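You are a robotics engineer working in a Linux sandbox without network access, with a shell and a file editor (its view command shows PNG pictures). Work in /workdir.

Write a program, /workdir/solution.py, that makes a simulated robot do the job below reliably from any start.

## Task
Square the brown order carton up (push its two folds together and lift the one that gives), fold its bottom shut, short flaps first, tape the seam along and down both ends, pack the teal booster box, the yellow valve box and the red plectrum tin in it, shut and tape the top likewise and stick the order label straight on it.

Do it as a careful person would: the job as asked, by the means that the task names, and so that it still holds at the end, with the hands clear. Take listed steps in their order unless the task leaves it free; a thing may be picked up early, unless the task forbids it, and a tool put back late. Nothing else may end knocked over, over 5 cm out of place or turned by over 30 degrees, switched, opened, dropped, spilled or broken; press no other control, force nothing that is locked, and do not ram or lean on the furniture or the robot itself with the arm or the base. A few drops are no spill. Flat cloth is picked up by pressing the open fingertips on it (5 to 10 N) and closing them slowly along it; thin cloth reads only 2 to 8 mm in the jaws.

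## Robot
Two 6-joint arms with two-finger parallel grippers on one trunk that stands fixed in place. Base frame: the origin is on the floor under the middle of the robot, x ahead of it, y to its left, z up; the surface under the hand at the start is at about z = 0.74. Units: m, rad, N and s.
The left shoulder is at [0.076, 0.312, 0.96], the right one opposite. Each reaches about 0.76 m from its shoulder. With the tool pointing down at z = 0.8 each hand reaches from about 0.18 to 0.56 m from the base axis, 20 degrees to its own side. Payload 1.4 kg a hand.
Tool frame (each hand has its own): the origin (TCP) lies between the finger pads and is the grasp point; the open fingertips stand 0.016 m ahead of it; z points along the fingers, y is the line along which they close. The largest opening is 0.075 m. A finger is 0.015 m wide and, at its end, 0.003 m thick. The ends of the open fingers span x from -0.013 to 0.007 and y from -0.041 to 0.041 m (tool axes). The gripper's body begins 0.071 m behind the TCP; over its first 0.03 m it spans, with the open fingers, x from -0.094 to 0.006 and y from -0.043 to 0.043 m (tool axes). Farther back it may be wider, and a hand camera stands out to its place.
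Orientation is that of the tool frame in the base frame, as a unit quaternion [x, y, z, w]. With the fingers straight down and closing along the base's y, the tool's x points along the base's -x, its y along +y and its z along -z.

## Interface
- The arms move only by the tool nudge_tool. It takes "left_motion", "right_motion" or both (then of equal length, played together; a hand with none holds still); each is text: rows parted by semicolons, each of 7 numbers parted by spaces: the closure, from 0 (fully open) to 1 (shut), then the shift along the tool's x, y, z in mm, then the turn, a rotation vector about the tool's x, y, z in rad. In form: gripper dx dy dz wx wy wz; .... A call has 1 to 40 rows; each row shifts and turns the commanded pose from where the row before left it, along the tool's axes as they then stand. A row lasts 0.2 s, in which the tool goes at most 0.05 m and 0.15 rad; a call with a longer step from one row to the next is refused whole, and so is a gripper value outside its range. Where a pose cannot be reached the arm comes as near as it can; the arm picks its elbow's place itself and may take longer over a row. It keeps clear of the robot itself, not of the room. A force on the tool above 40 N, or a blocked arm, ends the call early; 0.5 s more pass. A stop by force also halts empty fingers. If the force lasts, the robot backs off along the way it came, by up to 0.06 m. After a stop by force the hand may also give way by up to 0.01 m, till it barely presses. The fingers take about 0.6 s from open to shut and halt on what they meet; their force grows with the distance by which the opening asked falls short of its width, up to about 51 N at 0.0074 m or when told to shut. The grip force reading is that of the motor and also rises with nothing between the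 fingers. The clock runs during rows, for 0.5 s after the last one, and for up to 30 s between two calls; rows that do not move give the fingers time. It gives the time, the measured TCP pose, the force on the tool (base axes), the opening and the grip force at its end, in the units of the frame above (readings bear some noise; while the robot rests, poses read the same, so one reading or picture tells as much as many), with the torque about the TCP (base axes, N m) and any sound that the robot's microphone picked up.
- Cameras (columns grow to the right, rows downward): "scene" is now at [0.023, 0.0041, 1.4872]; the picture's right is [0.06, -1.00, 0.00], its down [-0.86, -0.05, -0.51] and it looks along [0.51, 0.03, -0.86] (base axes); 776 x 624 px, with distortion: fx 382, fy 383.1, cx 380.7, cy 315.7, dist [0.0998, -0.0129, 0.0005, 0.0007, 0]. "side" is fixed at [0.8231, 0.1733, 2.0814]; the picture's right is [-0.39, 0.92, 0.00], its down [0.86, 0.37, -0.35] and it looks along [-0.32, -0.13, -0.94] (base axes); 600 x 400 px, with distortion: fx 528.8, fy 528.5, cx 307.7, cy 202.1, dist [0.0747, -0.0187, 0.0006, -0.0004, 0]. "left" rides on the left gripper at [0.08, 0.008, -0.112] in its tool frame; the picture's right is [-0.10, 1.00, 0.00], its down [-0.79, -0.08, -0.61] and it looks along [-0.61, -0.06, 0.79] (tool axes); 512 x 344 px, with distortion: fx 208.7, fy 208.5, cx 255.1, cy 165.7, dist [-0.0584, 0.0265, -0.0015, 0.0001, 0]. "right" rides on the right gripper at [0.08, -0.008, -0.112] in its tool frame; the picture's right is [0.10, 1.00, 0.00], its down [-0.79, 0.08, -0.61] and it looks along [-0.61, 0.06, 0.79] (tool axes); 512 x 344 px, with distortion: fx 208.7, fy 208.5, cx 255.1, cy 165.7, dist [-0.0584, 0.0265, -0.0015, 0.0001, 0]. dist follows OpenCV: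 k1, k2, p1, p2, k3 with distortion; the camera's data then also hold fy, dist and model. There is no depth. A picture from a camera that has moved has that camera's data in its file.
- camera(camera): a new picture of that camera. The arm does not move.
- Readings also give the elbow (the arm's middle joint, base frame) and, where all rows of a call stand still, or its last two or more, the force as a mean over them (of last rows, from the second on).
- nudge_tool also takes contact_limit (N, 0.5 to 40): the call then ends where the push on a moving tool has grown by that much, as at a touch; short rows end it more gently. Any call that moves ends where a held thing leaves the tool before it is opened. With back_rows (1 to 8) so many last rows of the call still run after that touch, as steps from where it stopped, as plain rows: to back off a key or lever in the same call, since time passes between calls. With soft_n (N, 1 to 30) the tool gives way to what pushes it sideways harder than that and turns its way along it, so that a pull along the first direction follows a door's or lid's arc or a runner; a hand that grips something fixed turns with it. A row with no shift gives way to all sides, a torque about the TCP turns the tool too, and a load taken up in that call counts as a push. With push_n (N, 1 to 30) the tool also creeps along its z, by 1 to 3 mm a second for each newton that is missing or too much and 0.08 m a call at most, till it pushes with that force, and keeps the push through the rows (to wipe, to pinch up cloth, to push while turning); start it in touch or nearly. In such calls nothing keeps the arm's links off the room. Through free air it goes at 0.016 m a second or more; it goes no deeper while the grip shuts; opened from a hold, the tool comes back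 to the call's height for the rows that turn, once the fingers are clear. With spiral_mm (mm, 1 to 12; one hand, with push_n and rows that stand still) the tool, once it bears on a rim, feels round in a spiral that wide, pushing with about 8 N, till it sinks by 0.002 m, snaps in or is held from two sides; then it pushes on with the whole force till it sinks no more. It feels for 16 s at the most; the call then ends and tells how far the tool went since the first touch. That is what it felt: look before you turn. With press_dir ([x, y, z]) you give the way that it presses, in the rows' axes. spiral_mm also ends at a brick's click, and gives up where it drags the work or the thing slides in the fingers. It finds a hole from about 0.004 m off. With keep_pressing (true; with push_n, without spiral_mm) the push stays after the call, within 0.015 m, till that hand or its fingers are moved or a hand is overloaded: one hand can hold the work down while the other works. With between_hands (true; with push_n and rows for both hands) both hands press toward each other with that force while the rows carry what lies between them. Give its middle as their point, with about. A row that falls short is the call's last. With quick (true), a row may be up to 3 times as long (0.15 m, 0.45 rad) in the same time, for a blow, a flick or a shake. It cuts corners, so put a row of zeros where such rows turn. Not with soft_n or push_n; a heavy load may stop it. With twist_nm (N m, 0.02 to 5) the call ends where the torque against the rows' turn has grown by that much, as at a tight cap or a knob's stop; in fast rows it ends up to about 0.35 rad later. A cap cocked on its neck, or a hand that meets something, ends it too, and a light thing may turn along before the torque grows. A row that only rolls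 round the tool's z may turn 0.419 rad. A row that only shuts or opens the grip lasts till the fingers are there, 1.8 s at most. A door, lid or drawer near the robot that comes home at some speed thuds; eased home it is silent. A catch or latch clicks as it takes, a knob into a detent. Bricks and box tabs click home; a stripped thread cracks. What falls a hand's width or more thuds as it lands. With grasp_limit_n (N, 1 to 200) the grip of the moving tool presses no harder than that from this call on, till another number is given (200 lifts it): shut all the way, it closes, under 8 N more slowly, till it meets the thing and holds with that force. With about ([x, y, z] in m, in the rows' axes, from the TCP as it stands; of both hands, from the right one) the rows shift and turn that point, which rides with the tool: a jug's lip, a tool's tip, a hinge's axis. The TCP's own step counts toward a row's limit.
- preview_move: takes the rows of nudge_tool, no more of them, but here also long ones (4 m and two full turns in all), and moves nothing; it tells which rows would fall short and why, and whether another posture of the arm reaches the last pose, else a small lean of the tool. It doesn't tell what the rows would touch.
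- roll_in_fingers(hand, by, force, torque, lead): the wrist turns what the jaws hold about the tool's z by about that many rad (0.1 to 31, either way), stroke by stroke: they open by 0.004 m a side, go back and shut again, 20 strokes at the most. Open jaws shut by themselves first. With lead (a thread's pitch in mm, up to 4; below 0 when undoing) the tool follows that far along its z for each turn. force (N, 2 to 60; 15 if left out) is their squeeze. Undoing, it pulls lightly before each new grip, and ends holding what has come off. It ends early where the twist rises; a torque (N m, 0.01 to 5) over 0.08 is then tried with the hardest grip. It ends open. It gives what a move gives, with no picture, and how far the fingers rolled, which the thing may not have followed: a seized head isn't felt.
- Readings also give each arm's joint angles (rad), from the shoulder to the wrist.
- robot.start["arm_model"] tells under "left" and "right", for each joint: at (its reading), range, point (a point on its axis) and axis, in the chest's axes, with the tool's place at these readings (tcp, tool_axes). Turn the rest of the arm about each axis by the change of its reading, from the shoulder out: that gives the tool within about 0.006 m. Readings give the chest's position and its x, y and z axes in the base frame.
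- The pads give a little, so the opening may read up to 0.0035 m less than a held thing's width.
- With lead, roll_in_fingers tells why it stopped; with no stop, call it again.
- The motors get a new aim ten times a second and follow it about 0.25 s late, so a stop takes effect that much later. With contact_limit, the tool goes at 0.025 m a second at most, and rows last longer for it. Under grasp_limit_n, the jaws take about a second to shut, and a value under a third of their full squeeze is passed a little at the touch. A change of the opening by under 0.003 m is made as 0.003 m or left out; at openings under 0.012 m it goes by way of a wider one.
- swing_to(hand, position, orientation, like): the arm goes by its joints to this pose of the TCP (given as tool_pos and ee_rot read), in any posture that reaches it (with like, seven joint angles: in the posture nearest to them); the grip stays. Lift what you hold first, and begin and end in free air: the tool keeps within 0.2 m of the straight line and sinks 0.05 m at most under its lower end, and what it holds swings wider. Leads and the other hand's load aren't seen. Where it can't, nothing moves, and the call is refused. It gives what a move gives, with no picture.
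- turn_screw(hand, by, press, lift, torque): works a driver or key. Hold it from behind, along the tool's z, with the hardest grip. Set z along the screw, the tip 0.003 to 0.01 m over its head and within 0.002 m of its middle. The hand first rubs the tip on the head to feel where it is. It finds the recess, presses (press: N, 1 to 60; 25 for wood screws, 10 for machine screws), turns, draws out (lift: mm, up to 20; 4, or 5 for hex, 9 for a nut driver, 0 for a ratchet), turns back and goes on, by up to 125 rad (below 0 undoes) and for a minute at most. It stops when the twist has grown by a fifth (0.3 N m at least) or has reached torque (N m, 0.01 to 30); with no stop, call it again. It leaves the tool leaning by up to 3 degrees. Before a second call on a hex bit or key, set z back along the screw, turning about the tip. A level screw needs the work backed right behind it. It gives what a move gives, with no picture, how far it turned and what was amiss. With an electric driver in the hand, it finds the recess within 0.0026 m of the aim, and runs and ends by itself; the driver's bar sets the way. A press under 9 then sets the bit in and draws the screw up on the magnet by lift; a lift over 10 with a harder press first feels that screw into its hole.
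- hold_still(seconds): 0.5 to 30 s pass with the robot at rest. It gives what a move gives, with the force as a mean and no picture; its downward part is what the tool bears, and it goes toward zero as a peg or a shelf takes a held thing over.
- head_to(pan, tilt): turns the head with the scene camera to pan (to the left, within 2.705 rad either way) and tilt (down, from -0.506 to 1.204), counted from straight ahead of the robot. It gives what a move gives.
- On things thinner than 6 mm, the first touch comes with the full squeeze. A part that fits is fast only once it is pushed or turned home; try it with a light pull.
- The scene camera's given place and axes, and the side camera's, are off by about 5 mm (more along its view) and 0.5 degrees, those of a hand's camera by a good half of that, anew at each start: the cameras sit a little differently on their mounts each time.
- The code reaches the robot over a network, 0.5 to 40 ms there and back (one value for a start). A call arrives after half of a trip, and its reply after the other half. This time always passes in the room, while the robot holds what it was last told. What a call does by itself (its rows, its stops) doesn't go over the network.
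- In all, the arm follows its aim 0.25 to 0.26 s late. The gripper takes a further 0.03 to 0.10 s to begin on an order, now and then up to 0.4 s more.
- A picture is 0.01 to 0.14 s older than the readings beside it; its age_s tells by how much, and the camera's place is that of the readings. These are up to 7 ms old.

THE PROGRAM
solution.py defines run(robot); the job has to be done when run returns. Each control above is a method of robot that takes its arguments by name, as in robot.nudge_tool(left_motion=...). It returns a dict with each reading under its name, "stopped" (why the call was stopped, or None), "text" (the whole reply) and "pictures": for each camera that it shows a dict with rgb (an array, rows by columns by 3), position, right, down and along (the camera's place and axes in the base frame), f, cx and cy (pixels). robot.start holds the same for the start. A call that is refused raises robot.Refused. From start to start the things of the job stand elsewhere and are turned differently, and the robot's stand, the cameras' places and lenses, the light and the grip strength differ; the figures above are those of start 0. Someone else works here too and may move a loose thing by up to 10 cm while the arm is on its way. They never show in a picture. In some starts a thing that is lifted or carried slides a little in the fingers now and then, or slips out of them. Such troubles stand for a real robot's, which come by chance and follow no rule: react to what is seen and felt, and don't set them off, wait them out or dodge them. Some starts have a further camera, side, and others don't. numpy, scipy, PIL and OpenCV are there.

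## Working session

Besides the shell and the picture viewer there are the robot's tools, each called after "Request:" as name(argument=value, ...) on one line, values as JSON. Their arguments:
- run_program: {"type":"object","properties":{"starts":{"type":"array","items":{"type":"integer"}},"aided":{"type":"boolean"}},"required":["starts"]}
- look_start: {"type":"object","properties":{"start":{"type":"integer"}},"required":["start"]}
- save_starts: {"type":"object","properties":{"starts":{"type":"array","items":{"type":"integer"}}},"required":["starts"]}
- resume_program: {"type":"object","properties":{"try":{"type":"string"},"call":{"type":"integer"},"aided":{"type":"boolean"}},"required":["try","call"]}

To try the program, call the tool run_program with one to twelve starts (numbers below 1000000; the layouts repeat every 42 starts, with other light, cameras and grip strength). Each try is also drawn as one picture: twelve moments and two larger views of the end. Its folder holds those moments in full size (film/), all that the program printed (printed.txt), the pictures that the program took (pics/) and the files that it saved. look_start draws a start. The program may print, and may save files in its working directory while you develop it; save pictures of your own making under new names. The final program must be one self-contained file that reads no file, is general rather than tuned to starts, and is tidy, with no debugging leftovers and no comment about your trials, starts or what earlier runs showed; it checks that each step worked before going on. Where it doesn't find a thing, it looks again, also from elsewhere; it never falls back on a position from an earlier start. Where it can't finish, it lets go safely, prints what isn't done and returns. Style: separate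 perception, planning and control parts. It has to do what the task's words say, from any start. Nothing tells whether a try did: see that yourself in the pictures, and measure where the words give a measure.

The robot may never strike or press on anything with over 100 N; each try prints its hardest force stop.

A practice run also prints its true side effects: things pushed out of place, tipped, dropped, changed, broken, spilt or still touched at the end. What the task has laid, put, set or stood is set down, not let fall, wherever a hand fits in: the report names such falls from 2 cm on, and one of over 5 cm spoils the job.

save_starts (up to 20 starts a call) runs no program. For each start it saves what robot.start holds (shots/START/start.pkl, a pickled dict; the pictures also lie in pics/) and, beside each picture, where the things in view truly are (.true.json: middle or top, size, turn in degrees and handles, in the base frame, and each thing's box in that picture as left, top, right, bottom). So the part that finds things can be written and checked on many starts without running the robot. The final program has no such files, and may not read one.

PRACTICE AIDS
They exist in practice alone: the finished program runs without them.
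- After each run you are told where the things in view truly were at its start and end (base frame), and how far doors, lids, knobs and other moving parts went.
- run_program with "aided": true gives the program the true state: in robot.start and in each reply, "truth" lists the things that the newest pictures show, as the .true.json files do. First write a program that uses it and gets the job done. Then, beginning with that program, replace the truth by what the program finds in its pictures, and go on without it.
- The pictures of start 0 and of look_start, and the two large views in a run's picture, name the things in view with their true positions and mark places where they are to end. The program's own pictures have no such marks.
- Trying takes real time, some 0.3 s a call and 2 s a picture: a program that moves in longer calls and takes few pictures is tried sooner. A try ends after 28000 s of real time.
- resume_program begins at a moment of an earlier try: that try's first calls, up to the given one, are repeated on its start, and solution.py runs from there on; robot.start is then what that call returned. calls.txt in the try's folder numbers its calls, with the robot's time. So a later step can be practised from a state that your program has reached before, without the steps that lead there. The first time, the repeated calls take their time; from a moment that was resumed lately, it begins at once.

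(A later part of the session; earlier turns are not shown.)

```bash
cd /workdir && cat dev/steps.py
```

```text
# ======================================================================================
# Control
# ======================================================================================
class Job:
    """Each step looks, plans, acts and checks its result. One that fails its check is begun anew."""
    TRIES = 6

    def __init__(self, robot):
        self.arms = Arms(robot)
        self.eyes = Eyes(robot, self.arms)
        self.room = self.spot = self.landing = self.crosswise = self.parking = None
        self.carton = self.flaps = self.gun = self.gun_home = self.gun_grip = None
        self.level, self.lifted, self.unyielding, self.jammed, self.peeled = BOTTOM_UP, set(), [], False, False
        self.crease, self.squeeze = -0.0005, 23                      # where (m, upward) and how hard (N) the right fold is pushed

    def steps(self):
        def shutting(end):
            return [('folding the short flaps of the ' + end, self.fold_short_flaps),
                    ('folding the long flaps of the ' + end, self.fold_long_flaps), ('taping the ' + end, self.tape)]

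        return [('finding the things', self.survey), ('squaring the carton up', self.square_up),
                ('standing the carton on end', self.stand_up), *shutting('bottom'), ('turning the carton over', self.turn_over),
                *[('packing the ' + name, functools.partial(self.pack, name)) for name in Packing.PLACES], *shutting('top'),
                ('putting the tape gun back', self.put_gun_back), ('sticking the label on', self.stick_label)]

    def attempt(self, step):
        for tries_left in reversed(range(self.TRIES)):
            try:
                return step()
            except Failed as trouble:
                say('RETRY', self.arms.state['t'], trouble)
                self.let_go()
                if not tries_left:
                    raise

    def let_go(self):
        """Lifts both hands clear from wherever they are, and lays the gun down if it is still held."""
        arms = self.arms
        arms.relax()
        if self.gun_grip is not None and arms.width('right') < 0.012:
            self.gun_grip, arms.load['right'] = None, NO_LOAD
        free = HANDS if self.gun_grip is None else ('left',)
        with contextlib.suppress(Failed):
            arms.opening.update({h: min(JAWS, arms.width(h) + 0.015) for h in free})
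            arms.move(rest=3, **{h: arms.pose(h) for h in HANDS})
        for hand in HANDS:
            with contextlib.suppress(Failed):
                T, point = arms.pose(hand), NAIL if hand in free else at(inv(self.gun_grip), ROLLER)
                above = shifted(T, max(0.0, CLEAR - at(T, point)[2]) * Z)
                arms.move(step=0.02, **{hand: pose(above[:3, 3], eased(hand, above[:3, 3], T[:3, :3], ZERO))})
        with contextlib.suppress(Failed):
            self.withdraw(*free)
            if self.gun_grip is not None:
                self.park_gun()

    def withdraw(self, *hands):
        self.arms.relax()
        unsure = set(self.arms.unsure)
        self.arms.swing(**{h: resting(h) for h in hands or HANDS})
        for hand in hands or HANDS:
            if hand in unsure or not near(self.arms.pose(hand), resting(hand), 0.012, 4):
                say('lost aim', hand, apart(self.arms.pose(hand), resting(hand)))
                self.arms.find_aim(hand)
                self.arms.unsure -= unsure & {hand}

    def approach_carton(self, **goals):
        check(self.arms.swing(**goals), 'the hands cannot get to the carton')
        check(not self.eyes.carton_has_moved(), 'the carton was moved')

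    def look_at_carton(self, expected=None):
        self.carton, self.flaps = self.eyes.carton(self.level, yaw_of(self.carton if expected is None else expected))

    def survey(self):
        self.withdraw()
        self.eyes.calibrate_head()
        self.gun_home = self.gun = self.eyes.gun()
        self.room = self.eyes.room(self.gun).plus(at(self.eyes.label(), FEEDER_OUTLINE))
        for hand in HANDS:
            with contextlib.suppress(Failed):
                self.attempt(functools.partial(self.calibrate, hand))
        self.spot = plan_work_spot(self.crowded_room())
        self.landing = plan_crosswise(self.crowded_room(), self.spot, leeway_to_stand_up)
        self.crosswise = plan_crosswise(self.crowded_room(), self.spot, leeway_at_short_flaps)
        self.parking = plan_parking(self.room, self.gun_home, self.spot)
        say('spot', *[v for C in (self.spot, self.landing, self.crosswise) for v in (C[:2, 3], yaw_of(C))])

    def calibrate(self, hand):
        """The hand looks at the flat carton from all sides, which tells how its arm's readings are off."""
        before, sights = self.eyes.tube()[0], []
        for posture in SIGHTING:
            self.arms.swing(**{hand: forward(hand, posture)})
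            self.arms.wait(0.5)
            sights.append(self.eyes.sight(hand))
        self.withdraw(hand)
        check(near(self.eyes.tube()[0], before, 0.004, 1.5), 'the carton was moved')
        self.arms.correct(hand, self.eyes.misreading(hand, sights))

    def crowded_room(self):
        return self.room.plus(at(self.gun, GUN_OUTLINE))

    # ---------------------------------------------------------------- setting the carton up
    def drag(self, drag):
        arms = self.arms
        arms.opening.update(left=0, right=0)
        self.approach_carton(**drag.goals(0, up=0.07))
        arms.both([drag.goals(0, up=0.012)], step=0.02)
        arms.both([drag.goals(0, press=2), drag.goals(0, drag.press)], step=0.008)
        arms.both([drag.goals(done, drag.press, drag.pull) for done in np.linspace(0, 1, 7)], step=0.01, rest=1)
        arms.both([drag.goals(1, press=3), drag.goals(1, up=0.01), drag.goals(1, up=0.07)], step=0.02)
        self.withdraw()

    def straighten_blank(self):
        for _ in range(3):
            target = plan_blank_spot(self.crowded_room(), self.carton)
            if near(self.carton, target, 0.008, 3):
                return
            self.drag(drag_blank(self.carton, target))
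            self.carton, _ = self.eyes.tube()

    def push_folds(self, plan, stages, rise):
        """Tells how far apart the two hands end."""
        for angle, force in stages:
            self.arms.opening['right'] = plan.opening(angle)
            self.arms.both([plan.push(angle, force, rise)], step=0.008, rest=1)
            peek(angle)
        return np.linalg.norm(self.arms.tip('right', plan.pad(angle)) - self.arms.tip('left', plan.STOP))

    def meet_right_fold(self, plan):
        """Feels the table, and brings the fingertip to the fold at the height of its crease. Tells how much too high it is read."""
        arms = self.arms
        arms.move(left=plan.stop(press=1, back=0.014), right=plan.beside(2, plan.AWAY, -0.008, press=2.5), step=0.008, rest=1)
        rise = aim = arms.miss('right', plan.pad(0))[2] + self.crease
        arms.move(left=plan.stop(3, 4), right=plan.beside(2, plan.AWAY, aim), step=0.008)
        for _ in range(5):
            arms.move(right=[plan.beside(2, 0.016, aim), plan.beside(2, 0, aim)], step=0.004, rest=1)
            too_high = arms.miss('right', plan.pad(0))[2] + aim - rise
            say('too high', too_high)
            if abs(too_high) < 0.0013:
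                break
            aim -= 0.8 * too_high
        return rise

    def raise_tube(self, plan, angle):
        """Pushes the folds together and lifts the right one. Pushed too high, the fingertip slips over the fold;
        pushed too low, the carton does not give."""
        arms = self.arms
        arms.opening.update(left=0, right=plan.opening(angle))
        self.approach_carton(left=plan.stop(back=0.014, up=0.09), right=plan.beside(angle, plan.AWAY, 0.09))
        arms.move(left=plan.stop(back=0.014, up=0.015), right=plan.beside(angle, plan.AWAY, 0.012), step=0.02)
        if angle > plan.FLAT:
            arms.move(left=[plan.stop(press=1, back=0.014), plan.stop(3, 4)], right=plan.beside(angle, 0.02, -0.004), step=0.008)
            self.push_folds(plan, [(angle, 3)] + [stage for stage in plan.give + plan.RAISE if stage[0] > angle], -0.004)
            return
        rise = self.meet_right_fold(plan)
        for stage in plan.START:
            span = self.push_folds(plan, [stage], rise)
            if span < 0.335:
                say('rise', rise, 'span', span)
                self.crease -= 0.002
                raise Failed('the fingertip slipped over the fold')
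        shrunk = span - self.push_folds(plan, plan.give, rise)
        say('rise', rise, 'span', span, 'shrunk', shrunk)
        if shrunk < 0.005:
            self.push_folds(plan, plan.START[::-1], rise)
            arms.move(left=[plan.stop(2, 2), plan.stop(back=0.012, up=0.004)],
                      right=[plan.beside(2, 0.004, rise), plan.beside(2, 0.018, rise)], step=0.01)
            self.crease, self.squeeze = self.crease + 0.0015, 26
            raise Failed('the flat carton does not open')
        self.push_folds(plan, plan.RAISE, rise)

    def square_up(self):
        arms = self.arms
        self.carton, angle = self.eyes.tube()
        if angle <= Squaring.FLAT:
            self.straighten_blank()
        plan = Squaring(self.carton, self.squeeze)
        self.raise_tube(plan, min(angle, 75))
        arms.move(left=plan.stop(3, 4), right=plan.straddle(90, press=2), step=0.008)
        peek('straddle')
        shift = plan_shift(self.crowded_room(), self.carton, self.spot)
        if shift:
            say('shift', shift)
            arms.move(left=plan.stop(2, up=0.015), step=0.01)
            plan = Squaring(self.carton @ pose(shift * X), self.squeeze)
            arms.move(left=plan.stop(4, up=0.015), right=plan.straddle(90), step=0.01)
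        arms.move(right=plan.straddle(95, press=6), step=0.01)
        arms.move(left=[plan.stop(back=0.02, up=0.025), plan.stop(back=0.14, up=0.2)])
        arms.move(right=[plan.straddle(angle, press=5) for angle in (110, 125, 135)], step=0.01)
        peek('over')
        arms.wait(9)
        arms.move(right=[plan.straddle(angle, torque=0.1).shifted(0.012 * Z) for angle in (125, 110, 95)], step=0.01)
        arms.shift(right=0.05 * (Z + plan.along), step=0.02)
        self.withdraw()
        self.carton, angle = self.eyes.tube()
        check(angle > 78, 'the carton did not stay square')

    def stand_up(self):
        arms = self.arms
        if self.eyes.carton_stands():
            return self.look_at_carton(self.landing)
        self.carton, _ = self.eyes.tube()
        tube, end = self.carton, shifted(self.landing, 0.01 * X)
        before = shifted(standing_up(tube, end, 0, -0.012, 35), -0.038 * tube[:3, 1])
        arms.opening['right'] = JAWS
        self.approach_carton(right=shifted(before, 0.06 * Z))
        arms.move(right=[before, standing_up(tube, end, 0, -0.012)], step=0.015)
        arms.opening['right'] = 0
        arms.move(right=standing_up(tube, end, 0, 0), step=0.004, rest=2)
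        say('width', arms.width('right'))
        peek('pinch', 'right')
        check(arms.width('right') > PINCHED, 'the hand missed the flap')
        arms.move(right=[standing_up(tube, end, done, 0.015) for done in np.linspace(0.1, 1, 10)], step=0.025, spin=0.1)
        arms.move(right=standing_up(tube, end, 1, -0.004), step=0.008)
        arms.jaws(right=0.04)
        arms.shift(right=0.055 * Z, step=0.015)
        self.withdraw('right')
        self.look_at_carton(self.landing)

    def turn_carton(self, target, *within):
        """By a long flap. What a small move is seen to miss is allowed for in the next."""
        arms, lift, aim = self.arms, 0.003 * Z * (self.level == BOTTOM_UP), target
        self.look_at_carton()
        for _ in range(4):
            if near(self.carton, target, *within):
                return
            small = near(self.carton, target, 0.04, 15)
            hand, way = plan_turning(self.carton, aim, self.level)
            say('turning', hand, inv(self.carton)[1, :3] @ (way[0][:3, 3] - self.carton[:3, 3]), way[0][2, 2])
            arms.opening[hand] = 0.05
            self.approach_carton(**{hand: shifted(way[0], 0.08 * Z)})
            arms.move(step=0.015, **{hand: way[0]})
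            arms.jaws(rest=2, **{hand: 0})
            check(arms.width(hand) > PINCHED, 'the hand missed the flap')
            arms.move(step=0.02, spin=0.08, **{hand: [shifted(T, lift) for T in way]})
            arms.strive(rounds=2, **{hand: way[-1]})
            peek('turned')
            arms.relax()
            arms.jaws(**{hand: 0.05})
            arms.shift(**{hand: 0.08 * Z})
            self.withdraw(hand)
            self.look_at_carton(target)
            if small and near(self.carton, target, 0.04, 15):
                aim = target @ inv(self.carton) @ aim
        check(near(self.carton, target, 0.04, 12), 'the carton could not be brought to its place')

    def slide_carton(self, target, *within):
        """Between two fingertips on its long walls."""
        arms = self.arms
        self.look_at_carton()
        for _ in range(3):
            if near(self.carton, target, *within):
                return
            plan = LongFlap(self.carton, self.level, 'right', 90)
            arms.opening.update(plan.openings)
            self.approach_carton(**plan.clear())
            self.feel_walls(plan)
            for done in np.linspace(0, 1, 2 + steps_between(self.carton, target, 0.02, 0.1))[1:]:
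                plan.C = blend(self.carton, target, done)
                arms.both([plan.walls(4)], step=0.008)
            arms.both([plan.walls(off=0.02), plan.clear()], step=0.015)
            self.withdraw()
            self.look_at_carton(target)
        check(near(self.carton, target, 0.04, 12), 'the carton could not be brought to its place')

    # ---------------------------------------------------------------- shutting an end
    def fold_short_flaps(self):
        arms = self.arms
        self.turn_carton(self.crosswise, 0.03, 9)
        plan, standing = ShortFlaps(self.carton, self.level), self.unyielding or [h for h in HANDS if self.flaps['ends'][h] < 45]
        arms.opening.update(left=0.04, right=0.04)
        self.approach_carton(**plan.clear())
        if len(standing) == 1:
            fold = functools.partial(plan.one, *standing)
            arms.both([fold(0, off=0.025)], step=0.02)
            arms.both([fold(0, 1), fold(0, 3), fold(25, 3.5), fold(50, 3.5), fold(85, 4)], step=0.008, rest=2)
            peek(standing)
            arms.both([fold(60, off=0.005), fold(25, off=0.02), fold(0, off=0.025)], step=0.02)
        arms.both([plan.both(0, off=0.03)])
        arms.both([plan.both(0, 3), plan.both(25, 3)], step=0.008)
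        peek('started')
        arms.both([plan.both(50, 3), plan.both(75, 3), plan.both(100, 5), plan.both(140, 6)], step=0.01)
        peek('deep')
        arms.wait(8)
        arms.both([plan.both(90, off=0.005), plan.both(70, off=0.05)], step=0.015)
        arms.move(**plan.clear())
        self.withdraw()
< truncated lines 289-317 >
...[other_hand(hand)])
        arms.opening.update(plan.openings)
        self.approach_carton(**plan.clear())
        self.feel_walls(plan)
        arms.both(plan.way_in(), step=0.012)
        shift = 0.0
        for angle, force in plan.PUSHES:
            arms.both([plan.goals(angle, force, shift=shift)], step=0.008, rest=1)
            shift = arms.miss(plan.other) @ plan.inward[hand]
            fpeek(angle, plan)
            if np.linalg.norm(arms.miss(hand)) > 0.025:
                arms.both([*plan.way_out(0, shift), plan.clear()], step=0.015)
                self.jammed = True
                raise Failed('a long flap is stuck')
        self.jammed = False
        arms.wait(9)
        arms.both(plan.way_out(90, shift), step=0.015)
        arms.move(**plan.clear())
        self.withdraw()

    # ---------------------------------------------------------------- the tape gun
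    def take_gun(self, grip):
        arms = self.arms
        check(near(self.eyes.gun(), self.gun, 0.015, 7), 'the tape gun was moved')
        arms.opening['right'] = 0.06
        arms.swing(right=shifted(self.gun @ grip, 0.09 * Z))
        seen = self.eyes.gun_at_hand(self.gun)
        check(near(seen, self.gun, 0.035, 15), 'the tape gun was moved')
        arms.move(right=[shifted(seen @ grip, 0.04 * Z), seen @ grip], step=0.02, rest=1)
        arms.jaws(right=0, rest=2)
        say('width', arms.width('right'))
        check(0.018 < arms.width('right') < 0.028, 'the hand missed the tape gun')
        self.gun_grip, arms.load['right'] = grip, (GUN_WEIGHT, at(inv(grip), GUN_BALANCE))

    def lay_gun(self, target):
        arms, tool = self.arms, target @ self.gun_grip
        arms.move(right=shifted(tool, 0.025 * Z), step=0.02, spin=0.08)
        arms.move(right=tool, step=0.008)
        self.gun, self.gun_grip, arms.load['right'] = target, None, NO_LOAD
        arms.move(right=tool, rest=1)
        arms.jaws(right=0.06)
        arms.shift(right=0.1 * Z)
        self.withdraw('right')
        self.gun = self.eyes.gun()

    def move_gun(self, target):
        self.take_gun(plan_carrying(self.room, self.gun, target))
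        self.arms.move(right=shifted(self.arms.goal['right'].T, 0.025 * Z), step=0.015)
        self.lay_gun(target)

    def park_gun(self):
        self.arms.swing(right=shifted(self.parking @ self.gun_grip, self.level * Z), step=0.025)
        self.lay_gun(self.parking)

    def put_gun_back(self):
        self.gun = self.eyes.gun()
        self.move_gun(self.gun_home)
        check(near(self.gun, self.gun_home, 0.03, 15), 'the tape gun is not back in its place')

    def roll(self, lane, *stages):
        """Moves the roller on, steers it back towards the seam, and tells its s and z."""
        self.arms.move(right=[lane.gun(*stage) for stage in stages], step=0.008, spin=0.05, rest=1)
        s, z, aside = lane.roller(self.arms.pose('right'))
        lane.drift = np.clip(lane.drift + 0.5 * aside, -0.015, 0.015)
        gpeek('%.3f %.3f' % stages[-1][:2], lane)
        check(abs(s - stages[-1][0]) < 0.04, 'the tape gun is stuck')
        return s, z

    def tape_far_end(self, lane):
        """Up the wall and over the rim. The roller must not leave the card for long, so it feels its way over."""
        start = 0.009 - lane.tail                                    # the roller sinks as it is pressed on
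        lane.sag = start - self.roll(lane, (-lane.WALL - 0.025, 0.0, 3), (-lane.WALL - 0.025, start, 3))[1]
        s, _ = self.roll(lane, (-lane.WALL - 0.015, start, 3), (-lane.WALL, start, 2, 2), (-lane.WALL, start, 2, 6))
        lane.ahead, lane.sag = s + lane.WALL - 6 * lane.FLEX, 0.0
        say('ahead', lane.ahead)
        self.roll(lane, (-lane.WALL, 0.02 - lane.tail, 2, 6, 1))
        self.arms.sounds.clear()
        self.roll(lane, (-lane.WALL, -0.014, 2, 5, 1))
        for z in np.arange(-0.004, 0.045, 0.003):
            s, height = self.roll(lane, (-lane.WALL + np.clip(0.6 * z, 0, 0.01), z, 2, 1.6))
            if s > -END + 0.007:
                break
        s = min(s, -END + 0.009)
        self.roll(lane, (s + 0.002, height, 3, 0.4, -3), (s + 0.012, lane.TOP, 4, 0, -5))
        self.roll(lane, (-0.035, lane.TOP, 8, 0, -6))

    def feel_top(self, lane):
        """The gun is not quite where it is read. Touching the carton beside the seam tells its height."""
        self.arms.move(right=[lane.gun(-0.085, z, 3, 0, up, 0.06) for z, up in ((0.04, 0), (0.022, 0))], step=0.015)
        self.arms.move(right=lane.gun(-0.085, lane.TOP - 0.006, 3, 0, -4, 0.06), step=0.006, rest=2)
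        gpeek('top', lane)
        lane.higher = lane.roller(self.arms.pose('right'))[1] - lane.TOP
        say('higher', lane.higher)
        self.arms.move(right=[lane.gun(-0.085, 0.04, 3, aside=0.06), lane.gun(-0.15, 0.04, 3)], step=0.015, rest=2)

    def sight_gun(self, lane, shape, z):
        """With the roller's height known, the head sees where the gun is. That changes as it leans."""
        tool = self.arms.pose('right')
        lane.grip = inv(self.eyes.held_gun(tool @ inv(lane.grip), shape, lane.place(0, z)[2])) @ tool
        lane.ahead = lane.higher = 0.0

    def tape_near_end(self, lane):
        """Over the rim, leaning so that the blade stays clear, and down the wall."""
        self.roll(lane, (0.005, lane.TOP, 24, 0, -6))
        self.roll(lane, (0.035, lane.TOP, 38, 0, -6))
        self.roll(lane, (0.06, lane.TOP, 48, 0, -6))
        with contextlib.suppress(Failed):
            self.sight_gun(lane, TAPE_ROLL, lane.TOP - 0.002)
        self.roll(lane, (0.075, lane.TOP, 49, 0, -6))
        _, z = self.roll(lane, (0.09, lane.TOP, 49, 0, -5))
        lane.higher += z - lane.TOP + 2 * lane.FLEX
        for ahead in np.arange(0.1, END + 0.04, 0.005):
            s, z = self.roll(lane, (ahead, lane.TOP, 50, 0, -4))
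            if z < 0:
                break
        lane.ahead += s - lane.WALL
        self.roll(lane, (lane.WALL, -0.005, 53, -1, -1.5), (lane.WALL, -0.012, 54, -4.5, -1))
        lane.sag = -0.03 - self.roll(lane, (lane.WALL, -0.03, 54, -5.5, -1))[1]
        self.roll(lane, (lane.WALL, -lane.tail - 0.004, 54, -5.5, -1))

    def cut_tape(self, lane):
        """Raising the gun brings its blade against the tape."""
        self.arms.sounds.clear()
        for lean in (44, 37, 30, 22):
            self.roll(lane, (lane.WALL, -lane.tail - 0.003, lean, -4))
            if 'snap' in self.arms.sounds:
                break
        self.arms.move(right=lane.gun(lane.WALL + 0.025, -lane.tail, 32), step=0.012)

    def tape(self):
        arms, self.gun = self.arms, self.eyes.gun()
        if not near(self.gun, self.parking, 0.015, 7):
            self.move_gun(self.parking)
        self.slide_carton(self.spot, 0.022, 4)
        self.take_gun(TAPING)
        lane = Lane(self.carton, self.level)
        arms.move(right=shifted(arms.goal['right'].T, (self.level + 0.03) * Z), step=0.02)
        arms.opening['left'] = 0.065
        self.approach_carton(left=lane.over_both_flaps(0.08), right=lane.gun(-0.16, 0.03, 20, aside=0.12), step=0.025)
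        arms.move(left=[lane.over_both_flaps(0.035, 4), lane.over_both_flaps(0.015, 10), lane.over_both_flaps(0, 16)], step=0.008)
        self.feel_top(lane)
        self.sight_gun(lane, GUN, lane.roller(arms.pose('right'))[1])
        self.tape_far_end(lane)
        taken = 'rip' in arms.sounds
        arms.move(left=[lane.over_both_flaps(0, 8), lane.over_both_flaps(0.015), lane.over_both_flaps(0.025, aside=-0.03)], step=0.01)
        arms.opening['left'] = 0
        arms.move(left=[lane.over_both_flaps(0.03, aside=-0.11), lane.beside_the_tape(0.03)])
        arms.move(left=[lane.beside_the_tape(0.005), lane.beside_the_tape(0, 18)], step=0.01)
        self.tape_near_end(lane)
        whole = taken and 'snap' not in arms.sounds
        self.cut_tape(lane)
        arms.move(left=[lane.beside_the_tape(0), lane.beside_the_tape(0.04), lane.beside_the_tape(0.07).shifted(-0.08 * lane.across)], step=0.02)
        self.withdraw('left')
        arms.move(right=[lane.gun(lane.WALL + 0.025, 0.05, 25), lane.gun(-0.03, 0.06, 25, aside=0.13)], step=0.02)
        self.park_gun()
        self.look_at_carton()
        check(whole, 'the tape tore')
        check(self.eyes.seam_is_taped(self.carton, self.level), 'the tape does not cover the seam')

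    # ---------------------------------------------------------------- turning over and packing
    def turn_over(self):
        arms = self.arms
        self.carton, quarters = self.eyes.overturning_carton(yaw_of(self.carton))
        if quarters == 0:
            self.slide_carton(self.spot, 0.035, 10)
        if quarters != 2:
            plan = Flip(self.carton, quarters)
            arms.opening.update(left=0, right=0)
            self.approach_carton(**plan.clear(plan.middle[0]))
            arms.both([plan.walls(off=0.04)], step=0.02)
            self.feel_walls(plan)
            arms.both([plan.walls(off=0.008), plan.clasp(*plan.stages[0], off=0.008)], step=0.01)
            for stage in plan.stages:
                arms.both([plan.clasp(*stage, 4.5)], step=0.008, rest=1)
                flpeek(stage, plan)
            arms.both([plan.clasp(*plan.stages[-1], off=0.025)], step=0.012)
            arms.both([plan.clear(0)])
            self.withdraw()
            self.carton, quarters = self.eyes.overturning_carton(yaw_of(self.carton))
            check(quarters == 2, 'the carton did not swing right round')
        self.level = UPRIGHT
        self.look_at_carton()

    def plan_item(self, name):
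        """Makes room for the left hand beside the item. None if the item is no longer outside the carton."""
        self.look_at_carton()
        try:
            item = self.eyes.item(name, self.gun, *[self.carton] * (name in self.lifted))
        except Failed:
            if name in self.lifted:
                return None
            raise
        self.turn_carton(plan_packing(self.crowded_room(), name, item, self.carton).C, 0.012, 5)
        return plan_packing(self.room, name, self.eyes.item(name, self.gun), self.carton, movable=False)

    def pack(self, name):
        arms, plan = self.arms, self.plan_item(name)
        if plan is None:
            return
        arms.opening['left'] = min(JAWS, plan.size[1] + 0.028)
        arms.swing(left=plan.raised(Room.FURNITURE + 0.03))
        arms.move(left=shifted(plan.pick, 0.06 * Z), step=0.02, rest=1)
        seen = self.eyes.item_at_hand(name, plan.item)
        check(near(seen, plan.item, 0.025, 12), 'the %s was moved' % name)
        plan.item = plan.item if near(seen, plan.item, 0.012, 5) else seen
        way = plan.way_in()
        arms.move(left=[shifted(plan.pick, 0.035 * Z), plan.pick], step=0.012, rest=1)
        arms.jaws(left=0, rest=2)
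        width = arms.width('left')
        say(name, 'width', width, 'tilt', plan.tilt, plan.manner, arms.miss('left'))
        check(abs(width - plan.size[1:]).min() < 0.007, 'the hand missed the ' + name)
        self.lifted.add(name)
        arms.load['left'] = (1.0, plan.held[:3, 3])
        try:
            arms.move(left=shifted(plan.pick, 0.06 * Z), step=0.015)
            arms.move(left=plan.raised(way[0][2, 3]))
            self.approach_carton(left=way[0])
            arms.move(left=way[1:3], step=0.02)
            arms.move(left=way[3:], step=0.01, rest=1)
            peek('down')
            check(np.linalg.norm(arms.miss('left')) < 0.038, 'the %s does not go down' % name)
        except Failed:
            if arms.width('left') > width - 0.01:
                self.take_back(plan, way[0][2, 3])
            raise
        finally:
            arms.load['left'] = NO_LOAD
        arms.jaws(left=width + 0.012, rest=2)
        arms.move(left=way[-2:1:-1], step=0.02, rest=1)
        inside = self.eyes.item_is_inside(name, self.carton)
        ipeek()
        arms.move(left=way[1::-1], step=0.02)
        self.withdraw('left')
        check(inside, 'the %s is not in the carton' % name)

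    def take_back(self, plan, height):
        """Sets the held item down where it came from."""
        T = self.arms.pose('left')
        self.arms.move(left=shifted(T, (height - T[2, 3]) * Z), step=0.02)
        self.arms.swing(left=plan.raised(height))
        self.arms.move(left=[shifted(plan.pick, 0.05 * Z), plan.pick], step=0.015)

    # ---------------------------------------------------------------- the label
    def plan_label(self):
        """Makes room for the right hand between the carton and the feeder."""
        for _ in range(3):
            plan = plan_labelling(self.crowded_room(), self.eyes.label(), self.carton)
            say('plan', plan.C[:2, 3], yaw_of(plan.C), plan.roll, plan.swivel, plan.cost())
            if plan.C is self.carton:
                break
            self.drag(drag_shut_carton(self.carton, plan.C))
            self.look_at_carton(plan.C)
        plan.C = self.carton
        return plan

    def peel_label(self, plan):
        arms, way = self.arms, plan.way_to_pinch()
        arms.opening['right'] = 0.046
        arms.swing(right=way[0])
        check(near(self.eyes.label_at_hand(plan.label), plan.label, 0.025, 12), 'the label was moved')
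        arms.strive(right=way[1], rounds=2)
        plan.label = pose(self.eyes.label_at_hand(plan.label)[:3, 3], plan.label[:3, :3])
        arms.strive(right=plan.pinch(), within=0.002, rounds=2)
        arms.jaws(right=0, rest=2)
        peek('pinch')
        say('width', arms.width('right'))
        arms.move(right=plan.peeling(), step=0.006)
        arms.relax()
        check(self.eyes.label_is_gone(plan.label), 'the hand missed the label')

    def hold_label(self, plan):
        self.arms.opening['left'] = 0
        self.arms.swing(left=plan.press(0.01, up=0.05))
        self.arms.move(left=[plan.press(0.01, up=0.01), plan.press(0.01, 6)], step=0.01, rest=1)

    def lay_label(self, plan):
        arms = self.arms
        arms.swing(right=plan.lay(42, 0.04), step=0.02)
        ipeek('right')
        ipeek('scene')
        arms.move(right=[plan.lay(slope) for slope in (42, 30, 18, 8, 4)], step=0.006, rest=1)
        self.hold_label(plan)
        arms.jaws(right=0.012, rest=2)
        arms.move(right=plan.way_out()[0], step=0.005)
        arms.move(right=plan.way_out()[1])
        self.withdraw('right')

    def stick_label(self):
        self.look_at_carton()
        if self.peeled:
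            plan = Labelling(self.eyes.label_on(self.carton), self.carton)
            self.hold_label(plan)
        else:
            plan = self.plan_label()
            self.peel_label(plan)
            self.peeled = True
            self.lay_label(plan)
        self.arms.move(left=[plan.press(along, 5) for along in (0.05, -0.055)], step=0.012, rest=1)
        self.arms.move(left=[plan.press(-0.055), plan.press(-0.055, up=0.07)])
        self.withdraw()
        ipeek('scene')
        self.look_at_carton()
        check(abs(yaw_of(self.eyes.label_on(self.carton))) < 10, 'the label is not straight')
```

```bash
cd /workdir && sed -n 286,320p dev/steps.py; cat dev/eyes.py; cat dev/things.py
```

```text
        arms.both([plan.both(90, off=0.005), plan.both(70, off=0.05)], step=0.015)
        arms.move(**plan.clear())
        self.withdraw()
        self.look_at_carton()
        slid = self.carton[:3, 3] - plan.C[:3, 3]
        self.unyielding = [h for h, out in ENDS.items() if slid @ direction(plan.C, out) < -0.025]
        check(not self.unyielding, 'a short flap pushed the carton along')
        self.turn_carton(self.spot, 0.015, 5)
        check(min(self.flaps['ends'].values()) > 55, 'a short flap did not stay folded')

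    def fold_long_flaps(self):
        """What jams a long flap is a short one that has sprung up."""
        if self.jammed and max(self.flaps['flanks'].values()) < 40:
            self.jammed = False
            self.fold_short_flaps()
        for hand in ('right', 'left'):
            self.slide_carton(self.spot, 0.04, 12)
            if self.flaps['flanks'][hand] < 40:
                self.fold_long_flap(hand)
                self.look_at_carton()
                check(self.flaps['flanks'][hand] > 40, 'a long flap did not stay folded')

    def feel_walls(self, plan):
        """The fingertips are not quite where they are read: clasping the carton tells by how much."""
        self.arms.both([plan.walls(off=0.02)], step=0.02)
        self.arms.both([plan.walls(4, off=-0.006)], step=0.008, rest=2)
        for hand in HANDS:
            plan.play[hand] += self.arms.miss(hand) @ plan.inward[hand] + 0.006
        say('play', *plan.play.values())

    def fold_long_flap(self, hand):
        arms, plan = self.arms, LongFlap(self.carton, self.level, hand, self.flaps['flanks'][other_hand(hand)])
        arms.opening.update(plan.openings)
        self.approach_carton(**plan.clear())
        self.feel_walls(plan)


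class Eyes:
    """Takes pictures and finds the things in them."""
    TILT = 1.13

    def __init__(self, robot, arms):
        self.robot, self.arms = robot, arms
        self.mounts, self.last = dict.fromkeys(('scene', 'side', *HANDS), np.eye(4)), None

    def _shot(self, camera):
        return self.robot.camera(camera=camera)['pictures'][camera]

    def _head(self, pan=0.0, tilt=TILT):
        self.robot.head_to(pan=pan, tilt=tilt)

    def look(self, camera='scene', cover=()):
        arms, shot = self.arms, self._shot(camera)
        if camera in HANDS:
            tool = arms.pose(camera)
            return Picture(shot, self.mounts[camera], hand_cover(tool, arms.width(camera)), tool @ inv(arms.reading(camera)))
        return Picture(shot, self.mounts[camera], [*cover, *(part for h in HANDS for part in arm_cover(h, arms.pose(h), arms.width(h)))])

    def _views(self, cover):
        yield self.look(cover=cover)
        for pan in (0.35, -0.35):
            self._head(pan, 0.95)
            picture = self.look(cover=cover)
            self._head()
            yield picture
        with contextlib.suppress(self.robot.Refused, KeyError):
            yield self.look('side', cover)

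    def _find(self, what, finder, cover=()):
        """Looks again, and from elsewhere, for as long as the finder fails."""
        for picture in self._views(cover):
            with contextlib.suppress(Failed):
                return finder(picture)
        raise Failed('the %s is not to be seen' % what)

    def _at_hand(self, hand, finder, expected, doubt):
        """A thing before a hand: where it is expected, or wherever it has been moved to."""
        picture = self.look(hand)
        return finder(picture, around(finder(picture, around(expected, 0.12, 45), doubt), 0.018, 9), doubt)

    def calibrate_head(self):
        self._head()
        self.mounts['scene'] = find_mount(Picture(self._shot('scene')))

    def sight(self, hand):
        """A hand camera's picture with the pose that it is read to have."""
        reading = self.arms.reading(hand)
        return Picture(self._shot(hand), cover=hand_cover(reading, self.arms.width(hand))), reading

    def misreading(self, hand, sights):
        """From that hand's sights of the carton as it was last found."""
        numbers, mount, support = find_misreading(hand, sights, self.last.shape.placed(self.last.pose))
        note(support, numbers[:6].round(1), (numbers[6:] * 1000).round(), (mount[:3, 3] * 1000).round())
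        check(support > 0.55, 'the pictures of the %s hand do not agree' % hand)
        self.mounts[hand] = mount
        return Misreading(hand, numbers)

    def room(self, gun):
        """The tray with the items may stand right at the table's left edge."""
        picture = self.look()
        edge, left = find_table_edge(picture), max(self.item(name, gun)[1, 3] for name in ITEMS) + 0.065
        return Room(edge, find_clutter(picture, edge), left, find_table_end(picture, edge, gun[1, 3] - 0.07))

    # ---------------------------------------------------------------- the carton
    def _carton(self, finder, yaw):
        def sure(picture):
            found = finder(picture, (yaw - 32, yaw + 33, 8))
            if found.support < 0.62:
                found = best_sighting([found, finder(picture, (yaw - 88, yaw + 89, 8))])
            check(found.support > 0.55, 'no carton fits')
            return found

        self.last = self._find('carton', sure)
        return self.last

    def tube(self):
        """The lying carton's pose, and the angle that it is opened to."""
        found = self._carton(find_tube, -90)
        return found.pose, found.angles

    def carton(self, level, yaw):
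        """The standing carton's pose, and the angles of its upper flaps."""
        found = self._carton(lambda picture, yaws: find_carton(picture, level, yaws), yaw)
        return found.pose, {'ends': dict(zip(HANDS, found.angles[:2])), 'flanks': dict(zip(HANDS, found.angles[2:]))}

    def carton_stands(self):
        picture, yaws = self.look(), (-138, -41, 8)
        return find_carton(picture, BOTTOM_UP, yaws, [OPEN]).evidence > find_tube(picture, yaws).evidence

    def overturning_carton(self, yaw):
        """Its pose, and the quarter turns that it has made: 0, 2, or 1 or -1 on its end. Open at the top it has the
        same outline as bottom up, but shows no tape."""
        def finder(picture, yaws):
            shut = find_carton(picture, BOTTOM_UP, yaws, [SHUT])
            taped = taped_part(picture, shut.pose, along_the_seam(BOTTOM_UP), 0.25) > 0.6
            level = shut._replace(angles=0) if taped else find_carton(picture, UPRIGHT, yaws, [OPEN])._replace(angles=2)
            on_end = find_carton_on_end(picture, yaws)
            note(level.evidence, level.support, on_end.evidence, on_end.support)
            return best_sighting([level, on_end])

        found = self._carton(finder, yaw)
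        return found.pose, round(found.angles)

    def carton_has_moved(self):
        """Since it was last found, as far as the arms let it be seen."""
        picture, (T, shape, *_) = self.look(), self.last
        found = picture.search([(card_likeness(picture), shape.surface(0.035))], TABLE, *around(T, 0.11, 30))
        with contextlib.suppress(Failed):
            found = picture.adjust(shape, found, (0.01, 0.01, 0.0005, 0.1, 0.1, 4))
        note(*apart(found, T), *picture.judge(shape.placed(found)), *picture.judge(shape.placed(T)))
        return not near(found, T, 0.012, 5) and picture.judge(shape.placed(found))[0] > picture.judge(shape.placed(T))[0] + 10

    def seam_is_taped(self, C, level):
        """The head sees the top and the near end."""
        picture = self.look()
        return taped_part(picture, C, along_the_seam(level), 0.2) > 0.9 and tape_runs_down(picture, C, level)

    # ---------------------------------------------------------------- the tape gun
    def gun(self):
        return self._find('tape gun', lambda picture: find_gun(picture, (*ANYWHERE, (-180, 180, 10)), FROM_THE_HEAD))

    def gun_at_hand(self, expected):
        return self._at_hand('right', find_gun, expected, FROM_THE_HAND)

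    def held_gun(self, expected, shape, level):
        """With its roller at this height."""
        picture, roller = Picture(self._shot('scene'), self.mounts['scene']), pose(at(expected, ROLLER))
        about_roller = inv(roller) @ expected
        roller[2, 3], shape = level, shape.placed(about_roller)
        found = picture.adjust(shape, roller, (0.006, 0.006, 0.0003, 1, 1, 1), picture.colour('red', 'orange'), (6, 4, 2.5, 1.5, 1, 0.7))
        note(picture.judge(shape.placed(found))[1])
        check(picture.judge(shape.placed(found))[1] > 0.4, 'the tape gun is not held as it should be')
        return found @ about_roller

    # ---------------------------------------------------------------- the items
    def item(self, name, gun, *carton):
        """Outside the carton. The gun is left out too, for its red."""
        cover = [at(gun, corners((-0.07, -0.03, -0.03), (0.19, 0.09, 0.03)))]
        cover += [at(C, corners((-END, -FLANK, 0), (END, FLANK, UPRIGHT + FLAP))) for C in carton]
        return self._find(name, lambda picture: find_item(name, picture, (*ANYWHERE, (-90, 90, 15)), FROM_THE_HEAD), cover)

    def item_at_hand(self, name, expected):
        return self._at_hand('left', functools.partial(find_item, name), expected, ON_THE_TRAY)

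    def item_is_inside(self, name, C):
        picture, cell = self.look('left'), 0.005
        floor = at(C, level_grid(np.arange(-0.1, 0.1, cell), np.arange(-0.065, 0.066, cell), 0.035))
        area = (picture.sample(picture.colour(name.split()[0]) * picture.free, floor) > 0).sum() * cell ** 2
        note(area / ITEMS[name][:2].prod())
        return area > 0.15 * ITEMS[name][:2].prod()

    # ---------------------------------------------------------------- the label
    def label(self):
        return self._find('order label', lambda picture: find_label(picture, (*ANYWHERE, (-70, 71, 10)), FROM_THE_HEAD))

    def label_at_hand(self, expected):
        return self._at_hand('right', find_label, expected, FROM_THE_HAND)

    def label_is_gone(self, label):
        picture = self.look('right')
        note(picture.share([(picture.colour('white'), LABEL_SHAPE.surface(0.01))], label))
        return picture.share([(picture.colour('white'), LABEL_SHAPE.surface(0.01))], label) < 0

    def label_on(self, C):
        """Its pose in the carton's frame."""
        level = TABLE + UPRIGHT + BOARD / 2
        return inv(C) @ self._find('label on the carton', lambda picture: find_coloured(
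            picture, LABEL_SHAPE, LABEL_TOPS[:1], ('white',), level, around(C, 0.07, 45), FROM_THE_HEAD))


# ======================================================================================
# The things of the job
# ======================================================================================
# The carton's frame lies on the table, x along the long walls. Its origin is under the middle of the
# carton, or of the lower long wall while the carton is still flat or lies as a tube.
LENGTH, WIDTH, HEIGHT, FLAP, BOARD = 0.22, 0.15, 0.10, 0.075, 0.0035
END, FLANK = LENGTH / 2 + BOARD, WIDTH / 2 + BOARD         # from the middle to the outer faces
BOTTOM_UP, UPRIGHT = 0.1775, 0.105                         # height of the upper long flaps' hinges
FLOOR = 0.008                                              # height of the upright carton's floor

# The gun's frame is in the middle of its handle, x towards its head, z up while it lies on the table.
GUN_LEVEL, GUN_WEIGHT = TABLE + 0.029, 4.0
GUN_BALANCE, GUN_BUTT = np.array([0.11, 0.01, 0.0]), np.array([-0.06, 0.0, 0.0])
ROLL, ROLL_RADIUS = np.array([0.1295, 0.026, 0.0]), 0.0535
ROLLER, ROLLER_RADIUS = np.array([0.2355, -0.0335, 0.0]), 0.012
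TAILS = {BOTTOM_UP: 0.055, UPRIGHT: 0.04}                  # of tape down each end wall: the two tapes must not meet

# Items and label have their frames in their middles, x along their length (away from the robot, for the label).
ITEMS = {'red plectrum tin': np.array([0.085, 0.052, 0.022]),
         'teal booster box': np.array([0.105, 0.055, 0.042]),
         'yellow valve box': np.array([0.100, 0.040, 0.040])}
TRAY_LEVEL = TABLE + 0.004
LABEL, LABEL_LEVEL = np.array([0.114, 0.076, 0.0]), TABLE + 0.075
CLEAR = TABLE + BOTTOM_UP + FLAP + 0.02                    # nothing of the job stands this high
```

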